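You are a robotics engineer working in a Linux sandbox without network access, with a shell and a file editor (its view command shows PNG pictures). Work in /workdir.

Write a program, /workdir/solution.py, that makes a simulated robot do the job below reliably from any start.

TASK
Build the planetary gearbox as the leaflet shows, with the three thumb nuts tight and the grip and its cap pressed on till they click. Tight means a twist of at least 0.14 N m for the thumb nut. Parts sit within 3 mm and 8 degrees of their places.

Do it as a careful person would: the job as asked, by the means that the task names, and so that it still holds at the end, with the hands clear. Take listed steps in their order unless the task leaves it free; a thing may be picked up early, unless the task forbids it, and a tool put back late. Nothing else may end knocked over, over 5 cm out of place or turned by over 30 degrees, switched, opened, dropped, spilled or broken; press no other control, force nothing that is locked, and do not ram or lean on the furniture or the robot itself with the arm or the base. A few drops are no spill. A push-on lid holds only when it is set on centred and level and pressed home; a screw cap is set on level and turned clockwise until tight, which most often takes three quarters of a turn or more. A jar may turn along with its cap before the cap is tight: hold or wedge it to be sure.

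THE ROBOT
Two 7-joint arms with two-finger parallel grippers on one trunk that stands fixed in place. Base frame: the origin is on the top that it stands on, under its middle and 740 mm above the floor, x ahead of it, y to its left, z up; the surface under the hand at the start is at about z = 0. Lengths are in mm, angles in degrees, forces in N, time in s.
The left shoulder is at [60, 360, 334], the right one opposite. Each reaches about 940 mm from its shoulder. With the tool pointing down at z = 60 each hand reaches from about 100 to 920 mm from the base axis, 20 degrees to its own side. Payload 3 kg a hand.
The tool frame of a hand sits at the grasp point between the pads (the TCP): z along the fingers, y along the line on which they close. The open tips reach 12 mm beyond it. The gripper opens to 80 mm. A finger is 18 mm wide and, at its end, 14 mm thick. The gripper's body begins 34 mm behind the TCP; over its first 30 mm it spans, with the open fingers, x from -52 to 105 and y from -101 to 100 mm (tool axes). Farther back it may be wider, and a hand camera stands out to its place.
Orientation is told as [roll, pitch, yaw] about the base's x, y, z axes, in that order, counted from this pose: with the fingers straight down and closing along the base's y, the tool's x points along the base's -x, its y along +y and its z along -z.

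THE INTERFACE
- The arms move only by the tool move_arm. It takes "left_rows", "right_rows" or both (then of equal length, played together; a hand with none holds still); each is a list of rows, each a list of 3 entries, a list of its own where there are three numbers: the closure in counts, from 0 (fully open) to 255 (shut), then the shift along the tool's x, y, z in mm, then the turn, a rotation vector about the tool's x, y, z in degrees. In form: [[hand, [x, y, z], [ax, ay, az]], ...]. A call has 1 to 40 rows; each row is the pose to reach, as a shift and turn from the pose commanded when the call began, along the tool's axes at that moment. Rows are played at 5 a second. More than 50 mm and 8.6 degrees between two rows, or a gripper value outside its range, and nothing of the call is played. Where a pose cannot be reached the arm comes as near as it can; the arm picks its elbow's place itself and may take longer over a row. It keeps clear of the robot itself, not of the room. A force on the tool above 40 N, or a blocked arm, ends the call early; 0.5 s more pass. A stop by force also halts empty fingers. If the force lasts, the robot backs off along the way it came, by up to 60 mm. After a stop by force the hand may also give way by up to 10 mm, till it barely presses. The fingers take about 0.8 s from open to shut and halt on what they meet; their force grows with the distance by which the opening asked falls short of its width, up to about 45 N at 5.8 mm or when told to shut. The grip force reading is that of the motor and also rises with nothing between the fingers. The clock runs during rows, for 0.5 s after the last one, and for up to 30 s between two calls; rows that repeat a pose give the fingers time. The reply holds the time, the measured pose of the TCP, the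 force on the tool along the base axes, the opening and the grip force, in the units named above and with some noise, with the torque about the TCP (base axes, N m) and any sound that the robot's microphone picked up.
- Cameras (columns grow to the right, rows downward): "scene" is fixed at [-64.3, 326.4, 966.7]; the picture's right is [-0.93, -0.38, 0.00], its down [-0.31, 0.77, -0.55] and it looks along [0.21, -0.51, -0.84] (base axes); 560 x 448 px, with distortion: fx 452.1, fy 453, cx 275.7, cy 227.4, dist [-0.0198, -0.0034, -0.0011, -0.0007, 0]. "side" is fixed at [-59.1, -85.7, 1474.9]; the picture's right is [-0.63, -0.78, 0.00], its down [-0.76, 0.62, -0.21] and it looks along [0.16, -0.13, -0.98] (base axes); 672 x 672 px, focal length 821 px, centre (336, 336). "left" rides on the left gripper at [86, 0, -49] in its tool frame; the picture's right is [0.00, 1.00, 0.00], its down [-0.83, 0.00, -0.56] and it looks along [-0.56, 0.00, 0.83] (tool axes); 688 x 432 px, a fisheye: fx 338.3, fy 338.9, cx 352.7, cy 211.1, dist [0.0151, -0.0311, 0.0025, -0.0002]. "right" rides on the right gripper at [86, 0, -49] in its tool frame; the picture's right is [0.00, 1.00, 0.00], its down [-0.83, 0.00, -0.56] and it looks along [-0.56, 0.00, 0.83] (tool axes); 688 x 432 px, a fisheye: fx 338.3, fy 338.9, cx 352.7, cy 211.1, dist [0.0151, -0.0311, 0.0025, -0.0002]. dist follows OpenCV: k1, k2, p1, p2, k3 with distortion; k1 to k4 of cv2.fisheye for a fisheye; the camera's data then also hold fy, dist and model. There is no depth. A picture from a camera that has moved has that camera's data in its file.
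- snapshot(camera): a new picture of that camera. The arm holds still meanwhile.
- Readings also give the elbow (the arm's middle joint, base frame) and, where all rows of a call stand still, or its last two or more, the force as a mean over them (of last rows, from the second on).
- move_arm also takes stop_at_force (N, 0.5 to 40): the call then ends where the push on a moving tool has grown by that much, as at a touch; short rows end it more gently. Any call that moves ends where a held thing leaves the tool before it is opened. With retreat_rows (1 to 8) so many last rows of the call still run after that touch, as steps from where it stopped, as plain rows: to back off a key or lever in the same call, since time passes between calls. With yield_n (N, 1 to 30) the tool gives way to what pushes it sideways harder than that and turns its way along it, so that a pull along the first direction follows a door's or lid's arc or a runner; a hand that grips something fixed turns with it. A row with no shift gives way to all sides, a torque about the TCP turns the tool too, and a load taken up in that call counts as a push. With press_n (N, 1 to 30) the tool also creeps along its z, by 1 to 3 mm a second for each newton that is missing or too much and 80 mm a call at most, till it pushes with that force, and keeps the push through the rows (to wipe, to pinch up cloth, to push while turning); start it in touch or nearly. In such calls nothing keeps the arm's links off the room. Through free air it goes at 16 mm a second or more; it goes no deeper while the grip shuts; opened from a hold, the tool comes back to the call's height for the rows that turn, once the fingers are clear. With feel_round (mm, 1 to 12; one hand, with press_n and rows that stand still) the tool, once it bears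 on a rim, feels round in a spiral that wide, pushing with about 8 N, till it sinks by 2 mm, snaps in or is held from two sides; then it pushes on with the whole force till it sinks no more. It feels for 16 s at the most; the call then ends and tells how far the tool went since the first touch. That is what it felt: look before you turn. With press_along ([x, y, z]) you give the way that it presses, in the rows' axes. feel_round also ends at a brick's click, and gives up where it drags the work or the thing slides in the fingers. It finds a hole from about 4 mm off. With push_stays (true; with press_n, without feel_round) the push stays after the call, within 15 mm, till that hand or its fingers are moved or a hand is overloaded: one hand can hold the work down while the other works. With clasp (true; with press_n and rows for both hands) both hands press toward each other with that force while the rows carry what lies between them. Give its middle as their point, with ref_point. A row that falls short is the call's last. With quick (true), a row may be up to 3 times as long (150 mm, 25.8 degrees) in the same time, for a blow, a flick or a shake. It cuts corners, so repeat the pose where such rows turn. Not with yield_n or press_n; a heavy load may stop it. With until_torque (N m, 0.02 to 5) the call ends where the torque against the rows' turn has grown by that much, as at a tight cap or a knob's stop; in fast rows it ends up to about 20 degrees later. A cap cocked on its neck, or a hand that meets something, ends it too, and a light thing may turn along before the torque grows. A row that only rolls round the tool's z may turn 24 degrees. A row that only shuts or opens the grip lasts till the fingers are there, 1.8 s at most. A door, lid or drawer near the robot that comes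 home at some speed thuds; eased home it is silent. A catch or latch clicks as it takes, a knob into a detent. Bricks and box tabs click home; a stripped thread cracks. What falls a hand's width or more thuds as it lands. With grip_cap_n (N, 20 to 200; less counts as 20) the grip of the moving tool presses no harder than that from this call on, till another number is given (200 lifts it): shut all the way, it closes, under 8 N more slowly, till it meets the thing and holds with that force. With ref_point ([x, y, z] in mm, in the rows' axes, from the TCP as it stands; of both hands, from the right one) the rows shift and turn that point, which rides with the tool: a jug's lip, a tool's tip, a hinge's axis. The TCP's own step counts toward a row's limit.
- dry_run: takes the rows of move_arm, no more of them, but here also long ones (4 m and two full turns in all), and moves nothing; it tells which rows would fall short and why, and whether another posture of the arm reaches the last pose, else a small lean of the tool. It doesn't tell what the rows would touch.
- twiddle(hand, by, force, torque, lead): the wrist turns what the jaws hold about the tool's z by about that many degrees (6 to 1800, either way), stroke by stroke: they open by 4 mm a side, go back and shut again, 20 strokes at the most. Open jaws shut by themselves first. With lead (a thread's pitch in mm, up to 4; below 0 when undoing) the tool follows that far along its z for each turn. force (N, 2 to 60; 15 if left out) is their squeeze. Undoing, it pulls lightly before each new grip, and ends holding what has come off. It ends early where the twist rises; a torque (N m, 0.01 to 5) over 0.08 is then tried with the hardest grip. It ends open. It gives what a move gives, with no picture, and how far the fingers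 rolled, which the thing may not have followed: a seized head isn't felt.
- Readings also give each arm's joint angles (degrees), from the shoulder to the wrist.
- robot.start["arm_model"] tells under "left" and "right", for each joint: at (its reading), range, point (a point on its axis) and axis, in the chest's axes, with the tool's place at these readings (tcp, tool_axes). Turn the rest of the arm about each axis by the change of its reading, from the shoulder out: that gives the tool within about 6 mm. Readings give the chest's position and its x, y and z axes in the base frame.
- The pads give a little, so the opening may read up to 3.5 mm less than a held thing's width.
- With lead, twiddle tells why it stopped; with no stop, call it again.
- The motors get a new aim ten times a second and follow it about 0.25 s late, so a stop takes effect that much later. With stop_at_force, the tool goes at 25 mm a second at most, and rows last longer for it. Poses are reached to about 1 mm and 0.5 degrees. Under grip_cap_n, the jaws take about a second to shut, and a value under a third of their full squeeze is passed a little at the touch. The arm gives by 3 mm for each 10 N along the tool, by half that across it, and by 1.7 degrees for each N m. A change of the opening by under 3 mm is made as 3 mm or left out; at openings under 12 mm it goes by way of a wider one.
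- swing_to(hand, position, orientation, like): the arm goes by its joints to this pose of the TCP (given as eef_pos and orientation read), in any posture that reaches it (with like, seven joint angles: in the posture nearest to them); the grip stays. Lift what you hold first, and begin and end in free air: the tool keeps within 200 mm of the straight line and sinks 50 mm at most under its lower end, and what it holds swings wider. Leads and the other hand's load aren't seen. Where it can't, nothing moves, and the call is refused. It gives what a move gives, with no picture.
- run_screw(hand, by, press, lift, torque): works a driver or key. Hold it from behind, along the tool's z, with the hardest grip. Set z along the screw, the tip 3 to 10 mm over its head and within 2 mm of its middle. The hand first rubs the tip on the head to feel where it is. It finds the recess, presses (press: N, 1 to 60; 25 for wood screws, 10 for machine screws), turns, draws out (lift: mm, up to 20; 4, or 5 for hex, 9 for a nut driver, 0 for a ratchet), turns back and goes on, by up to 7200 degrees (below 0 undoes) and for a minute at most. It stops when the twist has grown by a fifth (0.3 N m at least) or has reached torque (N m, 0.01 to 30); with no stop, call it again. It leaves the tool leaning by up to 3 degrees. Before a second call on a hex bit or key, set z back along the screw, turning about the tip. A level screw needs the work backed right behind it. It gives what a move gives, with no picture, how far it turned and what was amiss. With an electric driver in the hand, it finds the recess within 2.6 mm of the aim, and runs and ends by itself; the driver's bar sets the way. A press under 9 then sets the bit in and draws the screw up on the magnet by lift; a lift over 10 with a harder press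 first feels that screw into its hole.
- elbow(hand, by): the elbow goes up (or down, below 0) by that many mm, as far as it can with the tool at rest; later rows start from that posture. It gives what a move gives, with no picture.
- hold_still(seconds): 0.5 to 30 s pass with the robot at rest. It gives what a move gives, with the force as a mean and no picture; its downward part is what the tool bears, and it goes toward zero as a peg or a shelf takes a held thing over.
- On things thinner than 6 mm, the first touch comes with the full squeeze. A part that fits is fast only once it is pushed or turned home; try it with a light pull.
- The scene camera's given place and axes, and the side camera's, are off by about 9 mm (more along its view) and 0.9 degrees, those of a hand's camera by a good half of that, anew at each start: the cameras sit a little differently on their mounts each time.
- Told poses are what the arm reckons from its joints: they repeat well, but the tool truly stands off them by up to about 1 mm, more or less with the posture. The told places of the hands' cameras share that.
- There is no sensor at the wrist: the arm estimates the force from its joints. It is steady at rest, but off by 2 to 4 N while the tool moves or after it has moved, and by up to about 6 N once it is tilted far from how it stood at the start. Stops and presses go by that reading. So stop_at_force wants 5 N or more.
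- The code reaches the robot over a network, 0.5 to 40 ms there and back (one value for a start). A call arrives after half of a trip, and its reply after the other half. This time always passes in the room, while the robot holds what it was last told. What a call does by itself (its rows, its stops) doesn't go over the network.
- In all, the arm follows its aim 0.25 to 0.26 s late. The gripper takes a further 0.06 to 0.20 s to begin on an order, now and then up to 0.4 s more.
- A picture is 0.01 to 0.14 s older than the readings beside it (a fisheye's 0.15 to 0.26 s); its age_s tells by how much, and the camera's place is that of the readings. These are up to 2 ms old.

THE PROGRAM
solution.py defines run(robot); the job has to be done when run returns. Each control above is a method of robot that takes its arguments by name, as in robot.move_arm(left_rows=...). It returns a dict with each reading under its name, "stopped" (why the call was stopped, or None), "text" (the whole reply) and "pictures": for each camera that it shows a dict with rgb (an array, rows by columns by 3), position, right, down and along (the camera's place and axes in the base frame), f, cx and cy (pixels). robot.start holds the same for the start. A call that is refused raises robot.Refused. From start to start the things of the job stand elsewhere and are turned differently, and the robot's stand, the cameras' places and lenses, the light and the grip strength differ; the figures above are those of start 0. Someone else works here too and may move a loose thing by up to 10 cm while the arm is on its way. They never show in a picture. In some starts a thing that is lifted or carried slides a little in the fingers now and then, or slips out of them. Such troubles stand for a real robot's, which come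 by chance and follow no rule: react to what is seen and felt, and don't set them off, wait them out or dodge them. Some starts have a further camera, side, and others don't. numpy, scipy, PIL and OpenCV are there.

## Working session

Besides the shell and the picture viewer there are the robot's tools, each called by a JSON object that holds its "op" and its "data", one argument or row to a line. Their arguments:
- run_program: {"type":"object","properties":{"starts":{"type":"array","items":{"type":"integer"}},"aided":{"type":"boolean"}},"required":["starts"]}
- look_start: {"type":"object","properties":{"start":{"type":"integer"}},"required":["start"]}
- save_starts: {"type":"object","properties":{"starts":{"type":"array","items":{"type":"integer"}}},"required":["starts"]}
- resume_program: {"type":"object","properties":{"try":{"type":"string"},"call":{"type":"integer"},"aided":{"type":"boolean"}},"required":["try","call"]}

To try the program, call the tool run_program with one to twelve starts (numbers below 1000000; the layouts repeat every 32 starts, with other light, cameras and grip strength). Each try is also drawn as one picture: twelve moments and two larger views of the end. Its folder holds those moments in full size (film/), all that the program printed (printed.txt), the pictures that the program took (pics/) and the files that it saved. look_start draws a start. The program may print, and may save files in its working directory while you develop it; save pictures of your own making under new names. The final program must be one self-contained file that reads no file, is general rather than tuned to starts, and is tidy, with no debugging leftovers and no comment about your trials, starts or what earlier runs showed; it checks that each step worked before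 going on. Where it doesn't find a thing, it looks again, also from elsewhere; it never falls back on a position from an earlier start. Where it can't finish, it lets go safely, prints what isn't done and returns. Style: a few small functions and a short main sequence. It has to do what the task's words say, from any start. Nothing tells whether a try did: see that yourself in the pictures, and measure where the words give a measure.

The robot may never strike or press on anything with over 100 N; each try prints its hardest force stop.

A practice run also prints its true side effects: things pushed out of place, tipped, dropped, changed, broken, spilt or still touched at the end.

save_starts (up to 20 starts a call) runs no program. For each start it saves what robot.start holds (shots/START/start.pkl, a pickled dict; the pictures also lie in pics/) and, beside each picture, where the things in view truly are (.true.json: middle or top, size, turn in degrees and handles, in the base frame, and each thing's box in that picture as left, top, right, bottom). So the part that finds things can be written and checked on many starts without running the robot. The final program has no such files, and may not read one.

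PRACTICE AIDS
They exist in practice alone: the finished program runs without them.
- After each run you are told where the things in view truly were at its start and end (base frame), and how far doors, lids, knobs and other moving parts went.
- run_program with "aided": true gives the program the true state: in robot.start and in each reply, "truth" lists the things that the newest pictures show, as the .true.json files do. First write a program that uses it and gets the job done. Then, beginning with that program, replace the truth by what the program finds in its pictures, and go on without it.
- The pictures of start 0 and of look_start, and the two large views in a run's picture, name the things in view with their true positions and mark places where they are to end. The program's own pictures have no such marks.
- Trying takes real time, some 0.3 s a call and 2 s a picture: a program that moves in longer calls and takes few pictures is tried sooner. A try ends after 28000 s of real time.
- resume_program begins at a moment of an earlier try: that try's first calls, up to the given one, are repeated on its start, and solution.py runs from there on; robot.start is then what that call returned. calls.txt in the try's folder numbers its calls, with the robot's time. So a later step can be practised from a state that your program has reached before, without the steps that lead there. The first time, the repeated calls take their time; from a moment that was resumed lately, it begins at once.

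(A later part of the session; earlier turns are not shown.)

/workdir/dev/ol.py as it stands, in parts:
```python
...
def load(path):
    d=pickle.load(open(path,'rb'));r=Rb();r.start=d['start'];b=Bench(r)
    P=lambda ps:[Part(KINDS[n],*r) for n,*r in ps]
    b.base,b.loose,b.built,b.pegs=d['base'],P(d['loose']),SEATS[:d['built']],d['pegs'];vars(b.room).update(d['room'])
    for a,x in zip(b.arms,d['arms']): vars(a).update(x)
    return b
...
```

```bash
cd /workdir/dev; cat s4_sight.py s5_bench.py
```

```text
# ---------------------------------------------------------------- pictures

def ramp(values, none, full):
    return np.clip((values - none) / (full - none), 0, 1)


HUES = {  # how much a pixel looks like each colour, from its redness, blueness and brightness against the wood's
    "teal": lambda red, blue, light: ramp(red, -0.25, -0.75),
    "red": lambda red, blue, light: ramp(red, 0.1, 0.5) * ramp(blue + 0.4 * red, -0.05, 0.1),
    "pink": lambda red, blue, light: ramp(red, -0.14, 0.16) * ramp(blue, 0.1, 0.2),
    "yellow": lambda red, blue, light: ramp(blue, -0.1, -0.45) * ramp(red + 0.25 * blue, 0.2, 0.1),
    "orange": lambda red, blue, light: ramp(red, 0.1, 0.35) * ramp(blue + 0.4 * red, 0.15, 0.0),
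    "white": lambda red, blue, light: ramp(blue, 0.06, 0.2) * ramp(abs(red + 0.14), 0.25, 0.15) * ramp(light, 0.4, 0.55),
    "steel": lambda red, blue, light: ramp(light, 0.35, 0.75) * ramp(blue, 0.05, 0.15),
    "black": lambda red, blue, light: ramp(light - np.clip(blue, 0, 0.25), 0.55, 0.3) * ramp(abs(red + 0.05), 0.4, 0.3),
}


def pick(image, pixels):
    """An image's values at these places (column, row); zero outside it."""
    places = pixels.reshape(-1, pixels.shape[-2], 2).astype(np.float32)
    return cv2.remap(image, places, None, cv2.INTER_LINEAR).reshape(pixels.shape[:-1] + image.shape[2:])


def hand_solids(opening):
    """The fingers and the gripper's body, as its camera sees them."""
    half = opening / 2
    knee = block((-11, 11), (half + 11, half + 27), [-27])
    finger = [block((-10, 10), (half - 1, half + 15), (-11, 11)),
              np.vstack([block((-10, 10), (half + 2, half + 15), [-9]), knee]),
              np.vstack([knee, block((-13, 13), (half + 5, half + 30), [-38])])]
    body = [block((-20, 20), (y, y + 25), (-60, -34)) for y in range(-100, 100, 25)]
    return finger + [solid * [1, -1, 1] for solid in finger] + body


class View:
    """A picture from a hand camera, with the tool's pose and the camera's mount."""

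    def __init__(self, picture, tool, mount, opening):
        self.tool, self.mount = tool, mount
        self.focus = np.array([picture["f"], picture["fy"]])
        self.centre = np.array([picture["cx"], picture["cy"]])
        self.lens = np.r_[picture["dist"][::-1], 1]
        self.rgb = cv2.GaussianBlur(picture["rgb"].astype(np.float32), (0, 0), 0.7) + 4
        green = self.rgb[..., 1]
        red, blue = np.log(self.rgb[..., 0] / green), np.log(self.rgb[..., 2] / green)
        self.wood = (abs(red - 0.24) < 0.16) & (abs(blue + 0.42) < 0.25)
        wood = ndimage.binary_erosion(self.wood & (green > 50), iterations=3)
        if wood.sum() < 500:
            raise Trouble("the picture does not show the table")
        self.tones = red - np.median(red[wood]), blue - np.median(blue[wood]), green / np.median(green[wood])
        self.hues = {}
        rows, columns = np.indices(green.shape)
        in_lens = np.hypot(columns - self.centre[0], rows - self.centre[1]) < 1.02 * self.focus[0]
        self.clear = (in_lens * (1 - self.cover(hand_solids(opening), tool))).astype(np.float32)

    def hue(self, name):
        if name not in self.hues:
            self.hues[name] = HUES[name](*self.tones).astype(np.float32) * self.clear
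        return self.hues[name]

    def without(self, parts):
        """The same view, less what these parts fill."""
        view = copy.copy(self)
        view.hues = {}
        for part in parts:
            view.clear = view.clear * (1 - cv2.dilate(self.cover(part.kind.solids, part.pose), np.ones((5, 5))))
        return view

    def wood_round(self, place, radius):
        """Whether bare table shows round a place."""
        return pick(self.wood.astype(np.float32), self.project(place + polar(radius, np.arange(0, 360, 15)))).mean() > 0.5

    def project(self, points, nudge=np.eye(4)):
        local = carry(np.linalg.inv(self.tool @ self.mount @ nudge), points)
        aside = length(local[..., :2]) + 1e-9
        angle = np.minimum(np.arctan2(aside, local[..., 2]), 1.5)
        return local[..., :2] * (angle * np.polyval(self.lens, angle ** 2) / aside)[..., None] * self.focus + self.centre

    def cover(self, solids, pose):
        """The pixels that these convex solids fill."""
        image = np.zeros(self.rgb.shape[:2], np.uint8)
        for solid in solids:
            corners = np.round(16 * self.project(carry(pose, solid))).astype(np.int32)
            cv2.fillConvexPoly(image, cv2.convexHull(corners), 1, shift=4)
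        return image


def contrast(inside, margin):
    """A filter that takes the mean round a shape from the mean in it."""
    band = cv2.dilate(inside, cv2.getStructuringElement(cv2.MORPH_ELLIPSE, (2 * margin + 1,) * 2)) - inside
    return (inside / max(inside.sum(), 1) - band / max(band.sum(), 1)).astype(np.float32)


def spots(view, kind, grid):
    """Places on a level grid where the picture may show such a part, the likeliest first."""
    step = length(grid[1, 0] - grid[0, 0])
    plan = pick(view.hue(kind.hue), view.project(grid + kind.waist * UP))
    size = int(kind.radius / step) + 6
    inside = np.zeros((2 * size + 1,) * 2, np.uint8)
    cv2.circle(inside, (size, size), round(kind.blob[1] / step), 1, -1)
    if kind.blob[0]:
        cv2.circle(inside, (size, size), int(kind.blob[0] / step), 0, -1)
    score = cv2.filter2D(plan, -1, contrast(inside, 4), borderType=cv2.BORDER_CONSTANT)
    peaks = (score == ndimage.maximum_filter(score, int(kind.radius / step) + 3)) & (score > 0.12)
    return grid[peaks][np.argsort(-score[peaks])]


def align(view, kind, pose, reach):
    """Slides the model by up to that many mm, and turns it, till it covers its colour best: (contrast, pose)."""
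    middle = carry(pose, kind.waist * UP)
    rates = (view.project(middle + np.eye(3)[:2]) - view.project(middle)).T
    pad = int(reach * length(rates).max()) + 2
    image = cv2.copyMakeBorder(view.hue(kind.hue) + 0.3 * (1 - view.clear), *[pad] * 4, cv2.BORDER_CONSTANT, value=0.3)
    best = (-1, pose)
    for yaw in np.linspace(0, kind.period, kind.trials, endpoint=False):
        turned = pose @ frame(rotvec=yaw * UP)
        template = contrast(view.cover(kind.solids, turned), 3)
        x, y, width, height = cv2.boundingRect((template != 0).astype(np.uint8))
        if width:
            scores = cv2.matchTemplate(image[y:y + height + 2 * pad, x:x + width + 2 * pad],
                                       template[y:y + height, x:x + width], cv2.TM_CCORR)
            _, score, _, place = cv2.minMaxLoc(scores)
            shift = np.linalg.lstsq(rates, np.subtract(place, pad), rcond=0.05)[0]
            best = max(best, (score, frame([*shift, 0]) @ turned), key=lambda found: found[0])
    return best


def outline(view, solids, pose):
    """Points on the silhouette of convex solids, in their own frame, and the way out of it in the picture."""
    points, normals = [], []
    for solid in solids:
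        corners = view.project(carry(pose, solid))
        order = cv2.convexHull(corners.astype(np.float32), returnPoints=False)[:, 0]
        sides = corners[np.roll(order, -1)] - corners[order]
        ends = np.r_[0, np.cumsum(length(sides))]
        side, share = np.divmod(np.interp(np.arange(0, ends[-1], 2), ends, np.arange(len(ends))), 1)
        side = side.astype(int) % len(order)
        points.append(solid[order[side]] * (1 - share[:, None]) + solid[np.roll(order, -1)[side]] * share[:, None])
        normals.append(sides[side, ::-1] * [1, -1] / length(sides[side])[:, None])
    points, normals = np.vstack(points), np.vstack(normals)
    beyond = view.project(carry(pose, points))[:, None] + normals[:, None] * [[2], [3.5]]
    outer = pick(view.cover(solids, pose).astype(np.float32), beyond).max(1) < 0.6
    return points[outer], normals[outer]


def find_edges(view, kind, pose, reach):
    """The points of the model's outline near which its colour ends, with those edges and their normals.

    Also counts the points that are in sight and those that lie right on an edge.
    """
    points, normals = outline(view, kind.solids, pose)
    if not len(points):
        return points, normals, normals, np.zeros(2)
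    pixels = view.project(carry(pose, points))
    steps = np.arange(-reach - 2, reach + 2.1, 0.5)
    probes = pixels[:, None] + steps[:, None] * normals[:, None]
    likeness, colour, clear = (pick(image, probes) for image in (view.hue(kind.hue), view.rgb, view.clear))
    clear = np.minimum(clear[:, :-8], clear[:, 8:]) > 0.9
    fall = (likeness[:, :-8] - likeness[:, 8:]) * clear
    slope = length(colour[:, 3:-5] - colour[:, 5:-3]) * ramp(fall, 0.1, 0.6) * (1 - 0.5 * (steps[4:-4] / reach) ** 2)
    best = slope.argmax(1)
    weights = (slope * (abs(np.arange(slope.shape[1]) - best[:, None]) < 3)) ** 3 + 1e-12
    offsets = weights @ steps[4:-4] / weights.sum(1)
    seen = clear[:, clear.shape[1] // 2]
    good = seen & (fall[np.arange(len(best)), best] > 0.25)
    counts = np.array([seen.sum(), (good & (abs(offsets) < 1.3)).sum()])
    return points[good], (pixels + offsets[:, None] * normals)[good], normals[good], counts


def fit(views, kind, pose, slack, reaches=(5, 3, 2), pivot=None, mount_slack=None):
    """Moves the model till its outline lies on the pictures' edges; returns the pose and the share that does.

    The slack tells how freely it shifts and turns in the pivot's axes; with mount_slack the camera's mount gives too.
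    """
    pivot = pose if pivot is None else pivot
    slack = np.r_[slack, np.zeros(6) if mount_slack is None else mount_slack]
    free, change = slack > 0, np.zeros(12)

    def moved(values):
        change[free] = values
        return pivot @ frame(change[:3], change[3:6]) @ np.linalg.inv(pivot) @ pose, frame(change[6:9], change[9:])

    def misses(values):
        trial, nudge = moved(values)
        return np.concatenate([((view.project(carry(trial, points), np.linalg.inv(nudged) @ nudge) - edges) * normals).sum(1)
                               for view, (points, edges, normals, _) in zip(views, found)] + [values / slack[free]])

    current, nudged = moved(change[free])
    for reach in reaches:
        found = [find_edges(view, kind, current, reach) for view in views]
        current, nudge = moved(least_squares(misses, change[free], loss="soft_l1", f_scale=0.5, max_nfev=8).x)
        for view in views:
            view.mount = view.mount @ np.linalg.inv(nudged) @ nudge
        nudged = nudge
    counts = np.array([find_edges(view, kind, current, 2)[3] for view in views])
    return current, counts[:, 1] / np.maximum(counts[:, 0], 25)


def table_grid(centre, half_depth, half_width):
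    x, y = np.meshgrid(np.arange(-half_depth, half_depth, 2.0), np.arange(-half_width, half_width, 2.0), indexing="ij")
    return np.stack([x + centre[0], y + centre[1], 0 * x], -1)


def locate(view, kind, guess, reach=8.0, rise=0.0):
    """The upright part near this guess, with a score from 0 to 1."""
    strength, pose = align(view, kind, guess, reach)
    if strength < 0.2:
        return Part(kind, pose, 0.0)
    pose, shares = fit([view], kind, pose, [10, 10, rise, 0, 0, 5 * (kind.trials > 1)], (4, 2))
    return Part(kind, pose, shares[0] * min(1.0, 0.35 + strength))


def find_leaflet(views):
    """The pose of the leaflet's front edge, where white paper begins over its whole width; None if it doesn't show."""
    best = (0.45, None)
    for yaw in np.arange(-10, 11):
        pose = frame((520, 0, 0), yaw * UP)
        grid = carry(pose, table_grid((0, 0), 140, 560))
        pixels = [view.project(grid) for view in views]
        white = sum(pick(view.hue("white"), at) for view, at in zip(views, pixels))
        seen = sum(pick(view.clear, at) for view, at in zip(views, pixels))
        strips = cv2.blur(white / np.maximum(seen, 0.5), (LEAFLET_WIDTH // 2, 3))
        _, score, _, (column, row) = cv2.minMaxLoc(strips[4:] - strips[:-4])
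        if score > best[0]:
            best = (score, frame(grid[row + 2, column], yaw * UP))
    return best[1]


# ---------------------------------------------------------------- the table and what lies on it

LUGS = polar(94, [45, 135, 225, 315])
LUG_CORNERS = polar(98, np.add.outer([41, 49], [0, 90, 180, 270]).ravel(), 4)
CALIBRATION = [  # the hand's turn and lean, and its place over the base
    (0, 0, (-40, 0, 220)), (0, 0, (0, 50, 110)), (40, 22, (0, 0, 120)), (85, 0, (0, 0, 100)), (20, 0, (0, -50, 110)),
    (-40, 0, (0, 0, 100)), (-85, 22, (0, 0, 120)), (-105, 0, (-40, 0, 220)), (-145, 0, (0, 0, 100))]
OUTLOOKS = [  # for the right hand, mirrored for the left: the eye, what it looks at, the yaw
    ((350, -230, 420), (350, -230, 0), 0), ((190, 70, 380), (140, 90, 0), 15), ((280, -540, 400), (220, -540, 0), -45),
    ((470, -150, 330), (470, -150, 0), 30), ((430, -450, 330), (430, -450, 0), -30), ((250, -130, 280), (150, -130, 0), 60),
    ((130, -640, 330), (60, -540, 0), -80), ((330, -340, 260), (230, -340, 0), 0)]


def turned(pose, period):
    """The poses in which a part looks just the same."""
    return np.array([pose @ frame(rotvec=yaw * UP) for yaw in np.arange(0, 360, period)])


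class Bench:
    """Knows the two arms, the base, the loose parts and the parts that are built in."""

    def __init__(self, robot):
        self.room = Room([Kinematics(robot.start, side).shoulder for side in ("right", "left")])
        self.arms = [Arm(robot, side, self.room) for side in ("right", "left")]
        self.arms[0].other, self.arms[1].other = self.arms[::-1]
        self.base = None
        self.loose, self.built, self.pegs = [], [], []

    def built_parts(self):
        return [Part(seat.kind, self.base @ seat.pose) for seat in self.built]

    def parts(self):
        return self.loose + self.built_parts()

    # ---- obstacles

    def mind(self, but=None, building=False):
        """Tells the room what stands on the table, but for one part; when building, the base's plate doesn't count."""
        drums = [(*place, 26, 6) for place in self.pegs] + [(*place, 4, 22) for place in self.pegs]
        for part in (part for part in self.parts() if part is not but):
            drums += [(*carry(part.pose, (x, y, 0))[:2], radius, part.pose[2, 3] + height)
                      for x, y, radius, height in part.kind.drums]
        drums += [(*post[:2], 4, 60) for post in carry(self.base, POSTS)]
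        if not building:
            drums += [(*self.base[:2, 3], 86, 15)] + [(*lug[:2], 13, 7) for lug in carry(self.base, LUGS)]
        self.room.drums = np.array(drums)

    def lies_free(self, place):
        """Whether a part could lie here: on the table, off the base, the leaflet and the robot."""
        return (-70 < place[0] < CLUTTER_FROM + 20 and abs(place[1] - self.base[1, 3]) < 650
                and length(place - self.base[:2, 3]) > 88 and self.room.leaflet_gaps(np.r_[place, 0]) > 0
                and drum_gaps(np.r_[place, 0, 0], self.room.feet) > 0)

    # ---- looking

    def candidates(self, view, kind, grid):
        """The loose parts of a kind that a picture shows; a bearing lies on its holder or on the bare table."""
        for rest in kind.rests:
            places = [place for place in spots(view, kind, grid + rest * UP) if self.lies_free(place[:2])
                      and (len(kind.rests) == 1 or view.wood_round(place + 3 * UP, 16) == (rest == 0))]
            for place in places[:COUNTS[kind] + 4]:
                part = locate(view, kind, frame(place))
                part.distance = length(view.tool[:3, 3] - place)
                if part.score > 0.62 and part.distance < 650:
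                    yield part

    def notice(self, view, centre=None, reach=150, kinds=COUNTS):
        """Notes the loose parts that a picture shows round a place, or anywhere, and returns them."""
        grid = table_grid((300, self.base[1, 3]), 380, 660) if centre is None else table_grid(centre, reach, reach)
        view, noticed = view.without(self.built_parts()), []
        for kind in kinds:
            noticed += [part for part in self.candidates(view, kind, grid)
                        if not any(overlap(part, other) for other in noticed + self.loose)]
        for part in noticed:
            same = [other for other in self.loose if other.kind is part.kind and length(other.place - part.place) < 18]
            if all(part.distance < other.distance + 60 or part.distance < 200 for other in same):
                self.loose = [other for other in self.loose if other not in same] + [part]
            if part.pose[2, 3] > 10 and all(length(peg - part.place) > 18 for peg in self.pegs):
                self.pegs.append(part.place)
        self.mind()
        return [part for part in noticed if part in self.loose]

    def missing(self):
        return [kind for kind, count in COUNTS.items() if sum(part.kind is kind for part in self.loose + self.built) < count]

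    def outlook(self, arm, number):
        """A picture of the table from high up, or None where the arm can't take it."""
        eye, target, yaw = OUTLOOKS[number]
        side = np.array([1, 1 if arm.side == "right" else -1, 1])
        eye, target = eye * side, target * side
        eye[1] = min(eye[1], self.room.wall - 230)
        try:
            arm.go_above([viewing_pose(eye, target, side[1] * yaw + turn) for turn in (0, 15, -15)])
            return arm.look()
        except Trouble:
            return None

    def find_base(self):
        for number in (0, 3, 1, 5):
            for arm in self.arms:
                view = self.outlook(arm, number)
                places = spots(view, PLATE, table_grid((340, 0), 220, 420)) if view else []
                for base in (locate(view, PLATE, frame(place), 25, 10) for place in places[:3]):
                    if base.score > 0.6:
                        self.base = frame([*base.place, 0])
                        self.room.wall = base.place[1] + 850
                        return self.mind()
        raise Trouble("the base is not to be seen")

    def calibrate(self, arm):
        """Finds how the camera sits on the hand, and the base as this arm reckons, from pictures all round the base."""
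        heading, views = bearing_of(self.base[:3, 3] - arm.shoulder), []
        for turn, lean, offset in CALIBRATION:
            goals = [frame(self.base[:3, 3], (heading + turn + more) * UP) @ frame(rotvec=(0, lean, 0)) @ tool_pose(offset)
                     for more in (0, -12, 12)]
            if arm.options(goals):
                arm.go_above(goals)
                views.append(arm.look())
        pose, _ = fit(views, PLATE, self.base, [20, 20, 3, 0, 0, 0], (40, 20, 10, 5), mount_slack=[8, 8, 8, 1, 1, 1])
        pose = max(turned(pose, 1), key=lambda base: sum(
            pick(view.hue("steel"), view.project(carry(base, POSTS + 57 * UP))).sum()
            + pick(view.hue("black"), view.project(carry(base, LUG_CORNERS))).sum() for view in views))
        pose, shares = fit(views, BASE, pose, [20, 20, 3, 0, 0, 3], (6, 3, 2), mount_slack=[8, 8, 8, 1, 1, 1])
        if len(views) < 5 or np.median(shares) < 0.7:
            raise Trouble(f"the {arm.side} camera's pictures of the base don't agree")
        arm.mount = views[0].mount
        arm.base = self.base = pose
        self.mind()

    def survey(self):
        """Finds the base, the leaflet and the parts."""
        for arm in self.arms:
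            arm.go(frame((-30, 0, 70)) @ arm.aim)
            arm.swing(PARKED)
        self.find_base()
        views = []
        for arm in self.arms:
            self.calibrate(arm)
            views += [view for view in (self.outlook(arm, number) for number in (1, 0, 2)) if view]
        leaflet = find_leaflet(views)
        if leaflet is not None:
            self.room.leaflet, self.room.leaflet_reach = leaflet, LEAFLET_WIDTH / 2 + 15
        for view in views:
            self.notice(view)
        self.search(range(3, len(OUTLOOKS)))

    def search(self, numbers):
        """Looks from these outlooks till no part is missing."""
        for arm in self.arms:
            for number in numbers:
                view = self.outlook(arm, number) if self.missing() else None
                if view:
                    self.notice(view, kinds=self.missing())

    def find(self, kind):
        """The loose parts of a kind; looks round if none is known."""
        if all(part.kind is not kind for part in self.loose):
            self.search(range(len(OUTLOOKS)))
        parts = [part for part in self.loose if part.kind is kind]
        if not parts:
            raise Trouble(f"no {kind.name} is to be seen")
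        return parts

    def park(self):
        for arm in self.arms:
            if not arm.is_parked:
                arm.swing(PARKED)


def overlap(part, other):
    """Whether a part would lie within a thing of the same look: a nut in the sun gear, a cap in a bearing's shadow."""
    gap = length(part.place - other.place)
    return (part.kind, other.kind) in ((NUT, SUN), (CAP, BEARING), (BEARING, GRIP)) and gap < 30
```

```bash
cd /workdir/dev; cat s6_work.py; cat devlib.py; cat plan.py; cat ol.py; cat mk.sh
```

```text
# ---------------------------------------------------------------- picking up and putting down

LEANS = (-25, -15, 0, 15, 30, 42, 49, 54)
WIDE_OPEN = 80


@dataclass(eq=False)
class Grasp:
    cost: float
    arm: Arm
    part: Part
    hold: np.ndarray       # the tool's pose in the part's frame
    opening: float
    posture: np.ndarray    # above the part
    suits: bool            # whether the part can go straight into its seat when held like this


def leaning(hold, lean):
    """The hold tipped about the line between the pads, with the fingertips as low as they were."""
    angle = np.radians(abs(lean))
    return frame((6 * np.cos(angle) + 9 * np.sin(angle) - 6) * UP) @ hold @ frame(6 * UP, (0, lean, 0)) @ frame(-6 * UP)


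def grasps(bench, parts, choices, opening, suits):
    """For each part and each arm, the handiest of that arm's choices (hold, cost)."""
    found = []
    for part in parts:
        bench.mind(but=part)
        for arm in (arm for arm in bench.arms if choices[arm]):
            holds, costs = zip(*[(turn @ hold, cost + hold[2, 3] / 2) for hold, cost in choices[arm]
                                 for turn in turned(np.eye(4), part.kind.period)])
            found += [Grasp(cost + 0.5 * arm.is_parked, arm, part, holds[number], opening, posture, suits)
                      for cost, number, posture in arm.options(part.pose @ np.array(holds), opening, LIFT, costs)[:1]]
    return found


def plan_grasp(bench, parts, seat):
    """The best grasp: one that suits the seat, else a leaning one, for a small part even with one finger reaching in."""
    kind = seat.kind
    bench.mind(building=True)
    choices = {arm: [(hold, cost) for hold in kind.holds for cost, _, _ in
                     arm.options(turned(arm.base @ seat.release, kind.period) @ hold, kind.width + 8, seat.lift)[:1]]
               for arm in bench.arms}
    least = min([cost + hold[2, 3] / 2 for arm in bench.arms for hold, cost in choices[arm]], default=0)
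    found = grasps(bench, parts, choices, kind.width + 12, True)
    if all(grasp.cost > least + 7 for grasp in found):
        holds = [leaning(hold, lean) for hold in kind.holds for lean in LEANS]
        extra = least + 6 - kind.holds[0][2, 3] / 2
        found += grasps(bench, parts, {arm: [(hold, extra) for hold in holds] for arm in bench.arms}, kind.width + 12, False)
        if kind in (NUT, CAP):
            aside = (WIDE_OPEN - kind.width) / 2 - 4
            holds = [(hold @ frame((0, y, 0)), extra + 1.5) for hold in holds for y in (-aside, aside)]
            found += grasps(bench, parts, {arm: holds for arm in bench.arms}, WIDE_OPEN, False)
    if not found:
        raise Trouble(f"no hand can take the {kind.name}")
    return min(found, key=lambda grasp: grasp.cost)


def approach(bench, seat):
    """Brings a hand over a loose part for this seat; returns the grasp, set right by a picture from there, and that."""
    kind = seat.kind
    for _ in range(16):
        grasp = plan_grasp(bench, bench.find(kind), seat)
        arm, planned = grasp.arm, grasp.part
        bench.mind()
        arm.grip(grasp.opening)
        if not arm.try_above(planned.pose @ grasp.hold, grasp.posture):
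            continue
        view = arm.look()
        bench.loose.remove(planned)
        for part in bench.notice(view, planned.place):
            if part.kind is kind and length(part.place - planned.place) < 6:
                part.pose = min(turned(part.pose, kind.period), key=lambda pose: length(pose[:3, 0] - planned.pose[:3, 0]))
                grasp.part, goal = part, part.pose @ grasp.hold
                bench.mind(but=part)
                if (arm.hand_gaps(goal[None], grasp.opening) > LEAST_GAPS).all() and arm.can_reach(goal):
                    return grasp, view
                arm.shunned.append(grasp.posture)
    raise Trouble(f"no hand gets at the {kind.name}")


def pick_up(bench, seat):
    """Takes a part for this seat and lifts it; returns the grasp."""
    grasp, view = approach(bench, seat)
    arm, kind, goal = grasp.arm, seat.kind, grasp.part.pose @ grasp.hold
    turning = 5 * (kind.trials > 1)
    arm.go(frame((kind.height + 18 - grasp.hold[2, 3]) * UP) @ goal)
    if arm.feel(goal, 4, 10):
        arm.shunned.append(grasp.posture)
        raise Trouble(f"the fingers met something beside the {kind.name}")
    pose, shares = fit([view, arm.look()], kind, grasp.part.pose, [5, 5, 1, 0, 0, turning])
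    if shares[1] < 0.4:
        raise Trouble(f"the {kind.name} is not between the fingers")
    held = np.linalg.inv(arm.pose) @ pose
    if grasp.opening == WIDE_OPEN:
        held[1, 3] = 0
    arm.grip(0)
    if not kind.fills(arm.opening):
        arm.grip(grasp.opening)
        arm.shunned.append(grasp.posture)
        raise Trouble(f"the fingers did not close on the {kind.name}")
    view = arm.look()
    pose, _ = fit([view], kind, view.tool @ held, [1, 1, 0, 0, 0, turning])
    arm.held = Part(kind, np.linalg.inv(view.tool) @ pose)
    bench.loose.remove(grasp.part)
    arm.retreat()
    return grasp


def see_hold(bench, arm):
    """Takes a picture and notes how far the held part has slid and turned in the fingers; returns the rest of the view."""
    kind, view = arm.held.kind, arm.look()
    plain = view.without([part for part in bench.parts() if part.kind.hue == kind.hue])
    pose, _ = fit([plain], kind, view.tool @ arm.held.pose, [0, 0, 5, 0, 0, 0], (20, 10, 4))
    pose, _ = fit([plain], kind, pose, [0, 0, 5, 0, 0, 3 * (kind.trials > 1)], (3, 2))
    arm.held.pose = np.linalg.inv(view.tool) @ pose
    return view.without([Part(kind, pose)])


def room_at(bench, places, kind):
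    """How much room a part would have at these places, counting the wide berth that a hand needs round the robot."""
    balls = np.c_[places, np.full(len(places), kind.radius)]
    robot = np.array([(0, 0, 0, 130)] + [(*arm.shoulder[:2], 0, 210) for arm in bench.arms])
    return np.minimum.reduce([drum_gaps(balls, bench.room.drums * [1, 1, 1, 9]), ball_gaps(balls, robot),
                              bench.room.leaflet_gaps(places) - kind.radius - 40, 630 - abs(places[:, 1] - bench.base[1, 3])])


def put_down(bench, arm):
    """Stands the held part on a free patch of the table that is easy to get at."""
    kind = arm.held.kind
    bench.mind()
    places = table_grid((330, 0), 200, 500)[::12, ::12].reshape(-1, 3)
    costs = length(places - arm.pose[:3, 3]) / 150 - np.minimum(room_at(bench, places, kind), 60) / 8
    poses, costs = zip(*[(pose, costs[k]) for k in np.argsort(costs)[:15] for pose in turned(frame(places[k]), 30)])
    pose = poses[arm.go_above(np.array(poses) @ np.linalg.inv(arm.held.pose), kind.width + 12, LIFT, costs)]
    bench.notice(see_hold(bench, arm), pose[:2, 3], 100)
    if room_at(bench, pose[None, :3, 3], kind) < 10:
        raise Trouble(f"there is no room to put the {kind.name} down here")
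    goal = pose @ np.linalg.inv(arm.held.pose)
    if not arm.feel(frame(8 * UP) @ goal, 5, 10):
        arm.feel(frame(-3 * UP) @ goal, 1, 6)
    if arm.pose[2, 3] > goal[2, 3] + 8:
        raise Trouble(f"the {kind.name} meets something above the table")
    arm.let_go(kind.width + 12)
    bench.loose.append(Part(kind, pose))
    bench.mind()


def free_hands(bench):
    """Lifts the hands out of what they were at, and stands on the table what they still hold."""
    for arm in bench.arms:
        arm.retreat()
        if arm.held and not arm.held.kind.fills(arm.opening):
            arm.held = None
        if arm.held:
            put_down(bench, arm)


# ---------------------------------------------------------------- building in

NUDGES = [(0, 0, 0)] + [(*polar(radius, angle)[:2], (-1) ** k) for radius in (1.5, 3)
                        for k, angle in enumerate((0, 180, 60, 240, 120, 300))]
ATTEMPTS = 10
THREAD_LEAD, TIGHT = 1.25, 0.22
PUSHES = [(1, 30), (1, 40), (3, 40), (5, 40)]  # the length of the rows, and the force at which they end


def base_shift(bench, arm, view):
    """How far the base lies off the place where this arm reckons it, as seen from here."""
    base, shares = fit([view.without(bench.parts())], BASE, arm.base, [2, 2, 0, 0, 0, 0])
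    shift = base[:3, 3] - arm.base[:3, 3]
    return frame(shift * (shares[0] > 0.55 and length(shift) < 2))


def lower(arm, seat, pose):
    """Lowers the held part into its seat; where it is held up, tries again a little to the side."""
    beyond = 0 if seat.kind is BEARING else 2.5
    hold = np.linalg.inv(arm.held.pose)
    arm.go(frame((seat.entry + 6 - pose[2, 3]) * UP) @ pose @ hold)
    for x, y, turn in NUDGES:
        goal = pose @ frame((x, y, 0), np.degrees(1.5 * turn / seat.kind.radius) * UP) @ hold
        if x or y:
            arm.feel(frame(3 * UP) @ arm.aim, 3, 30)
            arm.feel(frame((arm.aim[2, 3] - goal[2, 3]) * UP) @ goal, 3, 30)
        if arm.aim[2, 3] < goal[2, 3] + 4 or not arm.feel(frame(3 * UP) @ goal, 3, 12):
            arm.feel(frame(-beyond * UP) @ goal, 1, 8)
        if arm.pose[2, 3] < goal[2, 3] + 2.5:
            return
    raise Trouble(f"the {seat.kind.name} does not go into its place")


def insert(bench, arm, seat):
    """Carries the held part over its seat, takes aim, lowers it and lets go."""
    kind = seat.kind
    bench.mind(building=True)
    poses = turned(arm.base @ seat.release, kind.period)
    pose = poses[arm.go_above(poses @ np.linalg.inv(arm.held.pose), kind.width + 8, seat.lift)]
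    lower(arm, seat, base_shift(bench, arm, see_hold(bench, arm)) @ pose)
    arm.let_go(kind.width + 8)


def look_at_seat(bench, arm, seat):
    """Looks at a seat from up to three sides; returns its pose if the part sits in it, else None."""
    kind, pose = seat.kind, arm.base @ seat.pose
    bench.mind()
    yaws = np.arange(0, 360, 30)
    goals = [tool_pose([*pose[:2, 3], max(pose[2, 3] + kind.height, 60) + 45], yaw) for yaw in yaws]
    costs = np.maximum(-polar(1, yaws) @ seat.pose[:3, 3], 0) / 10 * (kind is NUT)  # keeps the sun gear from behind a nut
    expected = frame(seat.short * (kind is not BEARING) * UP) @ pose
    for _ in range(3):
        number = arm.go_above(goals, arm.opening, 0, costs)
        view = arm.look()
        plain = view.without([part for part in bench.parts() if part.kind.hue == kind.hue])
        seen, shares = fit([plain], kind, expected, [0.5, 0.5, 5, 0, 0, 5 * (kind.trials > 1)], (8, 4, 2))
        if shares[0] > 0.45 and length(seen[:3, 3] - expected[:3, 3]) < 4:
            return base_shift(bench, arm, view.without([Part(kind, seen)])) @ pose
        costs = costs + 20 * (abs(wrap(yaws - yaws[number])) < 70)
    return None


def place(bench, seat):
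    """Brings a part into this seat; returns the arm that then stands over it, and the seat's pose."""
    bringer = None
    for _ in range(ATTEMPTS):
        try:
            free_hands(bench)
            pose = look_at_seat(bench, bringer, seat) if bringer else None
            if pose is not None:
                return bringer, pose
            grasp = pick_up(bench, seat)
            bringer = grasp.arm if grasp.suits else None
            if bringer:
                insert(bench, bringer, seat)
        except Trouble as trouble:
            print(f"Trying again, since {trouble}.")
    raise Trouble(f"the {seat.kind.name} could not be brought to its place")


def tighten(arm, seat, pose):
    """Spins a nut down its post and twists it tight."""
    arm.grip(NUT.width + 8)
    for height in (seat.short + 15.5, 19, 17, 17, 17):
        goal = tool_pose(pose[:3, 3] + height * UP, bearing_of(-arm.aim[:3, 0]))
        if arm.feel(goal, 5, 12):
            raise Trouble("the fingers met something beside a thumb nut")
        arm.call("twiddle", hand=arm.side, by=1800, lead=THREAD_LEAD, torque=TIGHT)
        arm.aim, arm.closure = arm.pose, int(255 * (1 - arm.opening / 80))
        if arm.reading["stopped"]:
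            return
    raise Trouble("a thumb nut does not get tight")


def press_home(arm, seat, pose):
    """Presses on the part with the shut fingertips, harder each time, till it clicks."""
    top = tool_pose(pose[:3, 3] + (seat.kind.height + 12) * UP, bearing_of(-arm.aim[:3, 0]))
    arm.grip(0)
    for step, force in PUSHES:
        arm.go(frame(6 * UP) @ top)
        arm.feel(frame(-18 * UP) @ top, step, force)
        if "snap" in arm.sounds:
            return
    raise Trouble(f"the {seat.kind.name} does not click")


def build(bench, seat):
    for arm in bench.arms:
        arm.shunned, arm.sounds = [], ""
    arm, pose = place(bench, seat)
    if seat.kind is NUT:
        tighten(arm, seat, pose)
    elif seat.kind in (GRIP, CAP):
        press_home(arm, seat, pose)
    arm.retreat()
    bench.built.append(seat)


def withdraw(bench):
    """Lets go safely and takes the hands out of the way."""
    for step in (free_hands, free_hands, Bench.park, Bench.park):
        with contextlib.suppress(Trouble):
            step(bench)


def run(robot):
    bench = Bench(robot)
    try:
        bench.survey()
        for seat in SEATS:
            build(bench, seat)
        print("The gearbox is built.")
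    except Trouble as trouble:
        print(f"Stopped, since {trouble}. Not done:", ", ".join(seat.kind.name for seat in SEATS[len(bench.built):]))
    withdraw(bench)


import pickle, time, contextlib
np.set_printoptions(suppress=True,precision=2,linewidth=250)
LOG=[];OUT=open('out.txt','w',buffering=1);STATE={}
def say(*a): print(*a,file=OUT)
def six(T): return np.r_[T[:3,3],Rotation.from_matrix(T[:3,:3]).as_rotvec(degrees=True)]
def save(): pickle.dump(LOG,open('log.pkl','wb'))
def show(arm,tag=''):
    g=lambda n:arm.reading[arm.side+'_'+n]
    ex={k:v for k,v in arm.reading.items() if not k.startswith(('left','right','chest')) and k not in('text','pictures','clock','truth','arm_model') and not k.startswith(('stopped ','stops so')) and v}
    say(f'#{STATE.get("n")} {arm.side[0]} {tag} t{arm.reading["clock"]}',g('eef_pos'),g('orientation'),'F',g('wrist_force'),'Mz',g('moment')[2],'w',g('grip_width'),str(ex).replace("; the commanded pose now lies on the row's line, as far along as the tool got",'').replace('the force on the tool changed by as much as was asked','FORCE')[:330] if ex else '')
class Spy:
    def __init__(s,robot): s._r=robot; STATE['n']=0; STATE['start']=robot.start
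    def __getattr__(s,name):
        f=getattr(s._r,name)
        if name in('start','Refused'): return f
        def call(**k):
            STATE['n']+=1; r=f(**k)
            if name=='snapshot': STATE['pic']=r['pictures'][k['camera']];STATE['truth']=r.get('truth')
            elif name!='dry_run':
                opts={a:b for a,b in k.items() if not a.endswith('rows') and a not in('like','position','orientation','hand','seconds')}
                side=k.get('hand') or ('left' if 'left_rows' in k else 'right')
                if r.get('heard') or r.get('stopped') or name!='hold_still' and (opts or name not in('swing_to',)):
                    a=type('A',(),dict(side=side,reading=r));show(a,name[:5]+' '+' '.join(f'{x}={y}' for x,y in opts.items()))
                    if 0: say('      TEXT',[l for l in r['text'].split('\n') if not l.startswith(('left','right','chest','clock'))])
            return r
        return call
_look=Arm.look
def look(s):
    import inspect
    try: return _look(s)
    finally: LOG.append(dict(tag=inspect.stack()[1].function,n=STATE['n'],cam=s.side,pic=STATE['pic'],mount=s.mount,base=s.base,truth=STATE.get('truth'),read={k:v for k,v in s.reading.items() if k not in('pictures','text')}));say(f'#{STATE["n"]} picture {len(LOG)-1} {LOG[-1]["tag"]}')
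Arm.look=look
_fit=fit
def fit(views,kind,pose,slack,*a,**k):
    import inspect
    p,q=_fit(views,kind,pose,slack,*a,**k);who=[f.function for f in inspect.stack()[1:3]]
    if who[1] not in('notice','<genexpr>'):
        say('   fit',who[0],kind.name,'at',p[:3,3],'yaw %.1f'%bearing_of(p[:3,0]),'tilt',np.degrees(p[:2,2]),'moved',p[:3,3]-pose[:3,3],'in tool',carry(np.linalg.inv(views[-1].tool),p[:3,3]),'share',q)
        if LOG: LOG[-1].setdefault('fits',[]).append((kind.name,p))
    return p,q
def report(bench):
    for a in bench.arms: say(a.side,'mount',six(np.linalg.inv(MOUNT)@a.mount),'base',six(a.base))
    say('leaflet',six(bench.room.leaflet))
    for p in bench.loose: say(p.kind.name,p.pose[:3,3],'%.2f %.0f'%(p.score,p.distance))
KINDS={k.name:k for k in COUNTS}
def checkpoint(bench,tag,**extra):
    P=lambda ps:[(p.kind.name,p.pose,p.score,p.distance) for p in ps]
    d=dict(n=STATE['n'],start={k:v for k,v in STATE['start'].items() if k!='pictures'},base=bench.base,loose=P(bench.loose),built=len(bench.built),pegs=bench.pegs,room=dict(vars(bench.room)),extra=extra,
        arms=[{k:({a:b for a,b in v.items() if a!='pictures'} if k=='reading' else v) for k,v in vars(a).items() if k in('reading','aim','closure','load','mount','base')} for a in bench.arms])
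    pickle.dump(d,open(f'ck_{STATE["n"]}.pkl','wb')); say('CHECKPOINT',STATE['n'],tag)
def restore(robot,path):
    d=pickle.load(open(path,'rb'))
    class R:
        start=d['start']
        def __getattr__(s,n): return getattr(robot,n)
    b=Bench(Spy(R()));STATE['n']=d['n']
    P=lambda ps:[Part(KINDS[n],*r) for n,*r in ps]
    b.base,b.loose,b.built,b.pegs=d['base'],P(d['loose']),SEATS[:d['built']],d['pegs'];vars(b.room).update(d['room'])
    for a,x in zip(b.arms,d['arms']): vars(a).update(x)
    return b,d['extra']
import sys
exec(open('/workdir/dev/off.py').read())
sys.path.insert(0,'/workdir/dev')
NAMES={'skate bearing':BEARING,'sun gear':SUN,'planet gear':PLANET,'ring gear':RING,'three-armed bridge':BRIDGE,'thumb nut':NUT,'hand grip':GRIP,'centre cap':CAP}
LAY=pickle.load(open('/workdir/dev/layouts.pkl','rb'));LAY[23]=(340,0)
def world(s):
    r=Rb();r.start=pickle.load(open(f'/workdir/shots/{s}/start.pkl','rb'));b=Bench(r)
    b.base=frame((*LAY[s],0));b.room.wall=LAY[s][1]+850
    for A in b.arms: A.reading=dict(A.reading);A.reading[A.side+'_joint angles']=PARKED;A.base=b.base
    b.room.leaflet,b.room.leaflet_reach=frame((LAY[s][0]+190,LAY[s][1],0)),225
    for t in truth(s):
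        if 'leaf' in t['name']: b.room.leaflet=frame((*t['centre'][:2],0),(t['yaw']+90)*UP)@frame((-96,0,0))
        if t['name'] in NAMES:
            k=NAMES[t['name']];p=frame((*t['centre'][:2],k.rests[0]),t['yaw']*UP)
            if k is PLANET: p=p@frame(rotvec=15*UP)
            if k is BRIDGE: p=p@frame(rotvec=90*UP)@frame((-10.5,0,0))
            b.loose.append(Part(k,p))
    b.pegs=[p.place for p in b.loose if p.kind is BEARING];b.mind()
    return b
if __name__=='__main__':
  for s in map(int,sys.argv[1:]) if sys.argv[1:] else range(32):
    b=world(s);out=[];t=time.time()
    for seat in SEATS:
        parts=[p for p in b.loose if p.kind is seat.kind]
        if not parts: out.append('?');b.built.append(seat);continue
        try:
            G=plan_grasp(b,parts,seat);arm,part,q=G.arm,G.part,G.posture;b.mind(but=part)
            low=arm.solve((part.pose@G.hold)[None],[q])[0];g=arm.gaps(low,G.opening)[:,0]
            c=arm.strain(low)[0];T=arm.tools(q)[0]
            out.append(f'{arm.side[0]}{c:.0f}'+('F' if abs(q[4])>90 else '')+('' if G.suits else f'(L{np.degrees(np.arcsin(T[2,0])):.0f}'+('W)' if G.opening==80 else ')'))+(f'<{seat.kind.name[:4]} {part.place[0]:.0f},{part.place[1]:.0f} gaps {g[0]:.0f},{g[1]:.0f},{g[2]:.0f}>' if g[0]<6 or g[1]<3 or g[2]<8 else ''))
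        except Trouble: out.append(f'[{seat.kind.name} {parts[0].place}]');part=parts[0]
        b.loose.remove(part);b.built.append(seat)
    print(s,' '.join(out),'%.0fs'%(time.time()-t),flush=True)
# offline helpers
exec(open('/workdir/dev/plan.py').read().split("if __"+"name__")[0])
import glob,re
from mont import mont
KINDS={k.name:k for k in COUNTS}
def load(path):
    d=pickle.load(open(path,'rb'));r=Rb();r.start=d['start'];b=Bench(r)
    P=lambda ps:[Part(KINDS[n],*r) for n,*r in ps]
    b.base,b.loose,b.built,b.pegs=d['base'],P(d['loose']),SEATS[:d['built']],d['pegs'];vars(b.room).update(d['room'])
    for a,x in zip(b.arms,d['arms']): vars(a).update(x)
    return b
def cks(run): return sorted(glob.glob(f'/workdir/runs/{run}/ck_*.pkl'),key=lambda f:int(re.findall(r'ck_(\d+)',f)[0]))
def logs(run): return pickle.load(open(f'/workdir/runs/{run}/log.pkl','rb'))
def mkview(l):
    s=l['cam'];T=tool_pose(l['read'][s+'_eef_pos'],*l['read'][s+'_orientation'][::-1])
    return View(l['pic'],T,l['mount'],l['read'].get(s+'_grip_width',80))
_v=open('/workdir/dev/vis.py').read(); exec(_v[_v.index('def bgr'):])
#!/bin/bash
cd /workdir/dev; cat s1_basics.py s2_room.py s2b_parts.py s3_arm.py s4_sight.py s5_bench.py s6_work.py "$@" > /workdir/solution.py
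```

```bash
cd /workdir/dev; cat plan1.txt plan2.txt | cut -c1-330; cat off.py; python3 -c "
import pickle;print(pickle.load(open('layouts.pkl','rb')))"
```

```text
0 r0(L54) r0(L30) r0(L54) r0(L49) r0 r0 l0 r0(L54) l0 l0 l0 l1 r0(L0) r0 l0 54s
2 l0 l0 l0 l0 l0 l0 r0 l0 r0 r1 l0 r0 l0(L49) r0 r0 27s
4 r0 r1 r1 r1<bear 118,46 gaps 319,2,49> r0 l0 r0 l0 l0 r1 l0(L49) l0(L49) l1(L54) r0 r0 33s
6 l0 l0 l0 l0<bear 212,-315 gaps 174,11,1> r0(L54) l0 l0 l0 r1 r0 l0 l0 l0(L54) l1 l0 18s
8 l0 l0 r0 l0 l0 l0 r0 r0 r0 l0 l0<thum 550,374 gaps 2,10,223> l0<thum 512,321 gaps 2,10,219> l0(L49) l0 r0 31s
10 l0 l0 l0 l0 r0 r0 r0 l1 r0 r0 l0 r0 l0 l0 r0(L-0W) 20s
12 l0 l0 l0 r1 r0 l0 l0 r0(L54) r0 r0 l0 r0 l0(L49) r0 r0 22s
14 l0 l0 l0 l0 r1 r0 l0 r0(L54) l0 r0 r0 r0 l0(L54) l0 r0 18s
16 l1 l0 l1 r0(L54) r0 r0 l0 r0(L0) l0 l0 l0 r0 r0(L0) r0(L54) [cap [ 172. -368.]] 30s
18 l0 l0 l0 l0 r0 r0 l0 l1 r0 r0 r0 r0 r0 l0 l0 18s
20 l0 l0 r0 l0 r0 l0 r0 r0(L54) r0 r0 l0 l0(L15) l0(L49) r0 l0 38s
22 l0 l0 l0 l0 r0 r0 l0 r0 r0 l0 l0 r0 r1 r0(L54) l0 19s
24 l0 l0 l0 l0<bear 175,-248 gaps 282,11,1> l0 r0 l0 r0 r0 l0 l0 r0 l0 r0 l0 17s
26 l0 l0 l0 l0 l0 l0 l0 l0(L54)<plan 86,-13 gaps 252,1,48> r0 l0 l0 r1 l0(L49) l1<grip 70,-81 gaps 361,1,27> r0 24s
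28 r0 l0 l0 l0 r0 l0 l0 l1 r0 r0 r0 r0 l0<thum 441,-10 gaps 58,1,222> l0 r0 18s
30 l0 l0 l0 l0 l1 r0 l0 r1 r0 l0 r0 r1 l0(L54) r0 l0 17s
1 l0 l0 l0 l0 l0 r0 l0 l1 r0 r0 l0 l0 l0 r0 l0 17s
3 l0 l0 l0 l0 r0 r0 l0 r0 r0 l0 l0 l0 l0(L54) r0 l0 19s
5 l0 l0 r0 l0 l0(L54) r0 l1 r0(L54) r0 l0 r0 r1 l0(L49) r0 l0 24s
7 l0 l0 l0 l0 r0 r0 r0 r0 r0 l0 l0 l0 l1(L54W) l0 l0 18s
9 l0 l0 l0 l0(L-15) r0 r0 l0 r0 r0 l1 l0 r0 r1<thum 63,151 gaps 360,10,6> l0 l0 19s
11 l0 l0 l0 l0 r0 l0 r0 l0 r0 r0 l0 r1 r1(L30) r0 l0 22s
13 l0 l0 l0 l0 l0 r0 l0 r0(L54) r0 l0 l0 r1<thum 97,62 gaps 329,1,34> l0(L54) r0 l0 22s
15 l0 l0 l0 l0 r1<sun  69,141 gaps 304,28,7> l0 r0 l0(L-15) r0 l0 l0 l0(L49) l0(L54) l1 r0(L54) 27s
17 r0 r0 r0 l0 r0 l0 l0 l2 r0 l0 l0 r0 l1 r0(L54) r0 19s
19 l1 l0<bear 161,-223 gaps 285,11,-1> r0(L54) l0<bear 182,-252 gaps 269,5,4> r1 l0 l0 l0 r0 l0 r0 l0(L-15W) l0(L54) l0 r0(L15) 33s
21 l0 l0 r0 l0 r0 l0 l0 r0(L54) r0 l0 l0<thum 548,321 gaps 2,11,223> l0(L49) l0(L54W) r0 l0 25s
23 l0 l0 l0 l0 l0 r0 r0 l0 r0 r0 l0 r0 r0 r0 l0 18s
25 l0 l0 l0 l0 r0 r0 l0 r0 r0 l0 l0 l0 l0(L54) r0 l0 19s
27 l0 l0 l0 l0 r0 l0 l0 l0 r0 l0 l0 r0 r0 r0 l0 18s
29 l0 l0 l0 l0 l0 r0 l0(L54) r0(L54) r0 r0 l0 r0 l0 l0 r0 18s
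31 l0 l0 l0 l0<bear 215,-325 gaps 197,11,1> l0 l0 l0 r0(L54) r0 l0(L54) r0 l0 l0(L54) r0 r1(L54W)<cap 18,-256 gaps 358,6,2> 16s
import glob,json,pickle,time,sys
exec(''.join(open('/workdir/dev/'+f).read() for f in('s1_basics.py','s2_room.py','s2b_parts.py','s3_arm.py','s4_sight.py','s5_bench.py','s6_work.py')))
class Rb:pass
def truth(s):
    allt={}
    for f in sorted(glob.glob(f'/workdir/shots/{s%32}/pics/*.true.json')):
        for x in json.load(open(f))['things']: allt[(x['name'],tuple(x['centre']))]=x
    return list(allt.values())
np.set_printoptions(suppress=True,precision=1,linewidth=200)
{0: (340, -200), 1: (340, 0), 2: (290, 50), 3: (340, 0), 4: (340, 200), 5: (340, 100), 6: (290, -50), 7: (340, 100), 8: (340, 100), 9: (340, 0), 10: (340, 100), 11: (340, 0), 12: (340, 0), 13: (340, -100), 14: (290, 50), 15: (290, 50), 16: (340, -200), 17: (340, 100), 18: (290, 0), 19: (340, -50), 20: (340, 100), 21: (340, 100), 22: (340, -100), 23: (340, 50), 24: (340, 0), 25: (340, 0), 26: (340, 0), 27: (290, 50), 28: (340, 0), 29: (340, 0), 30: (340, -100), 31: (290, -50)}
```

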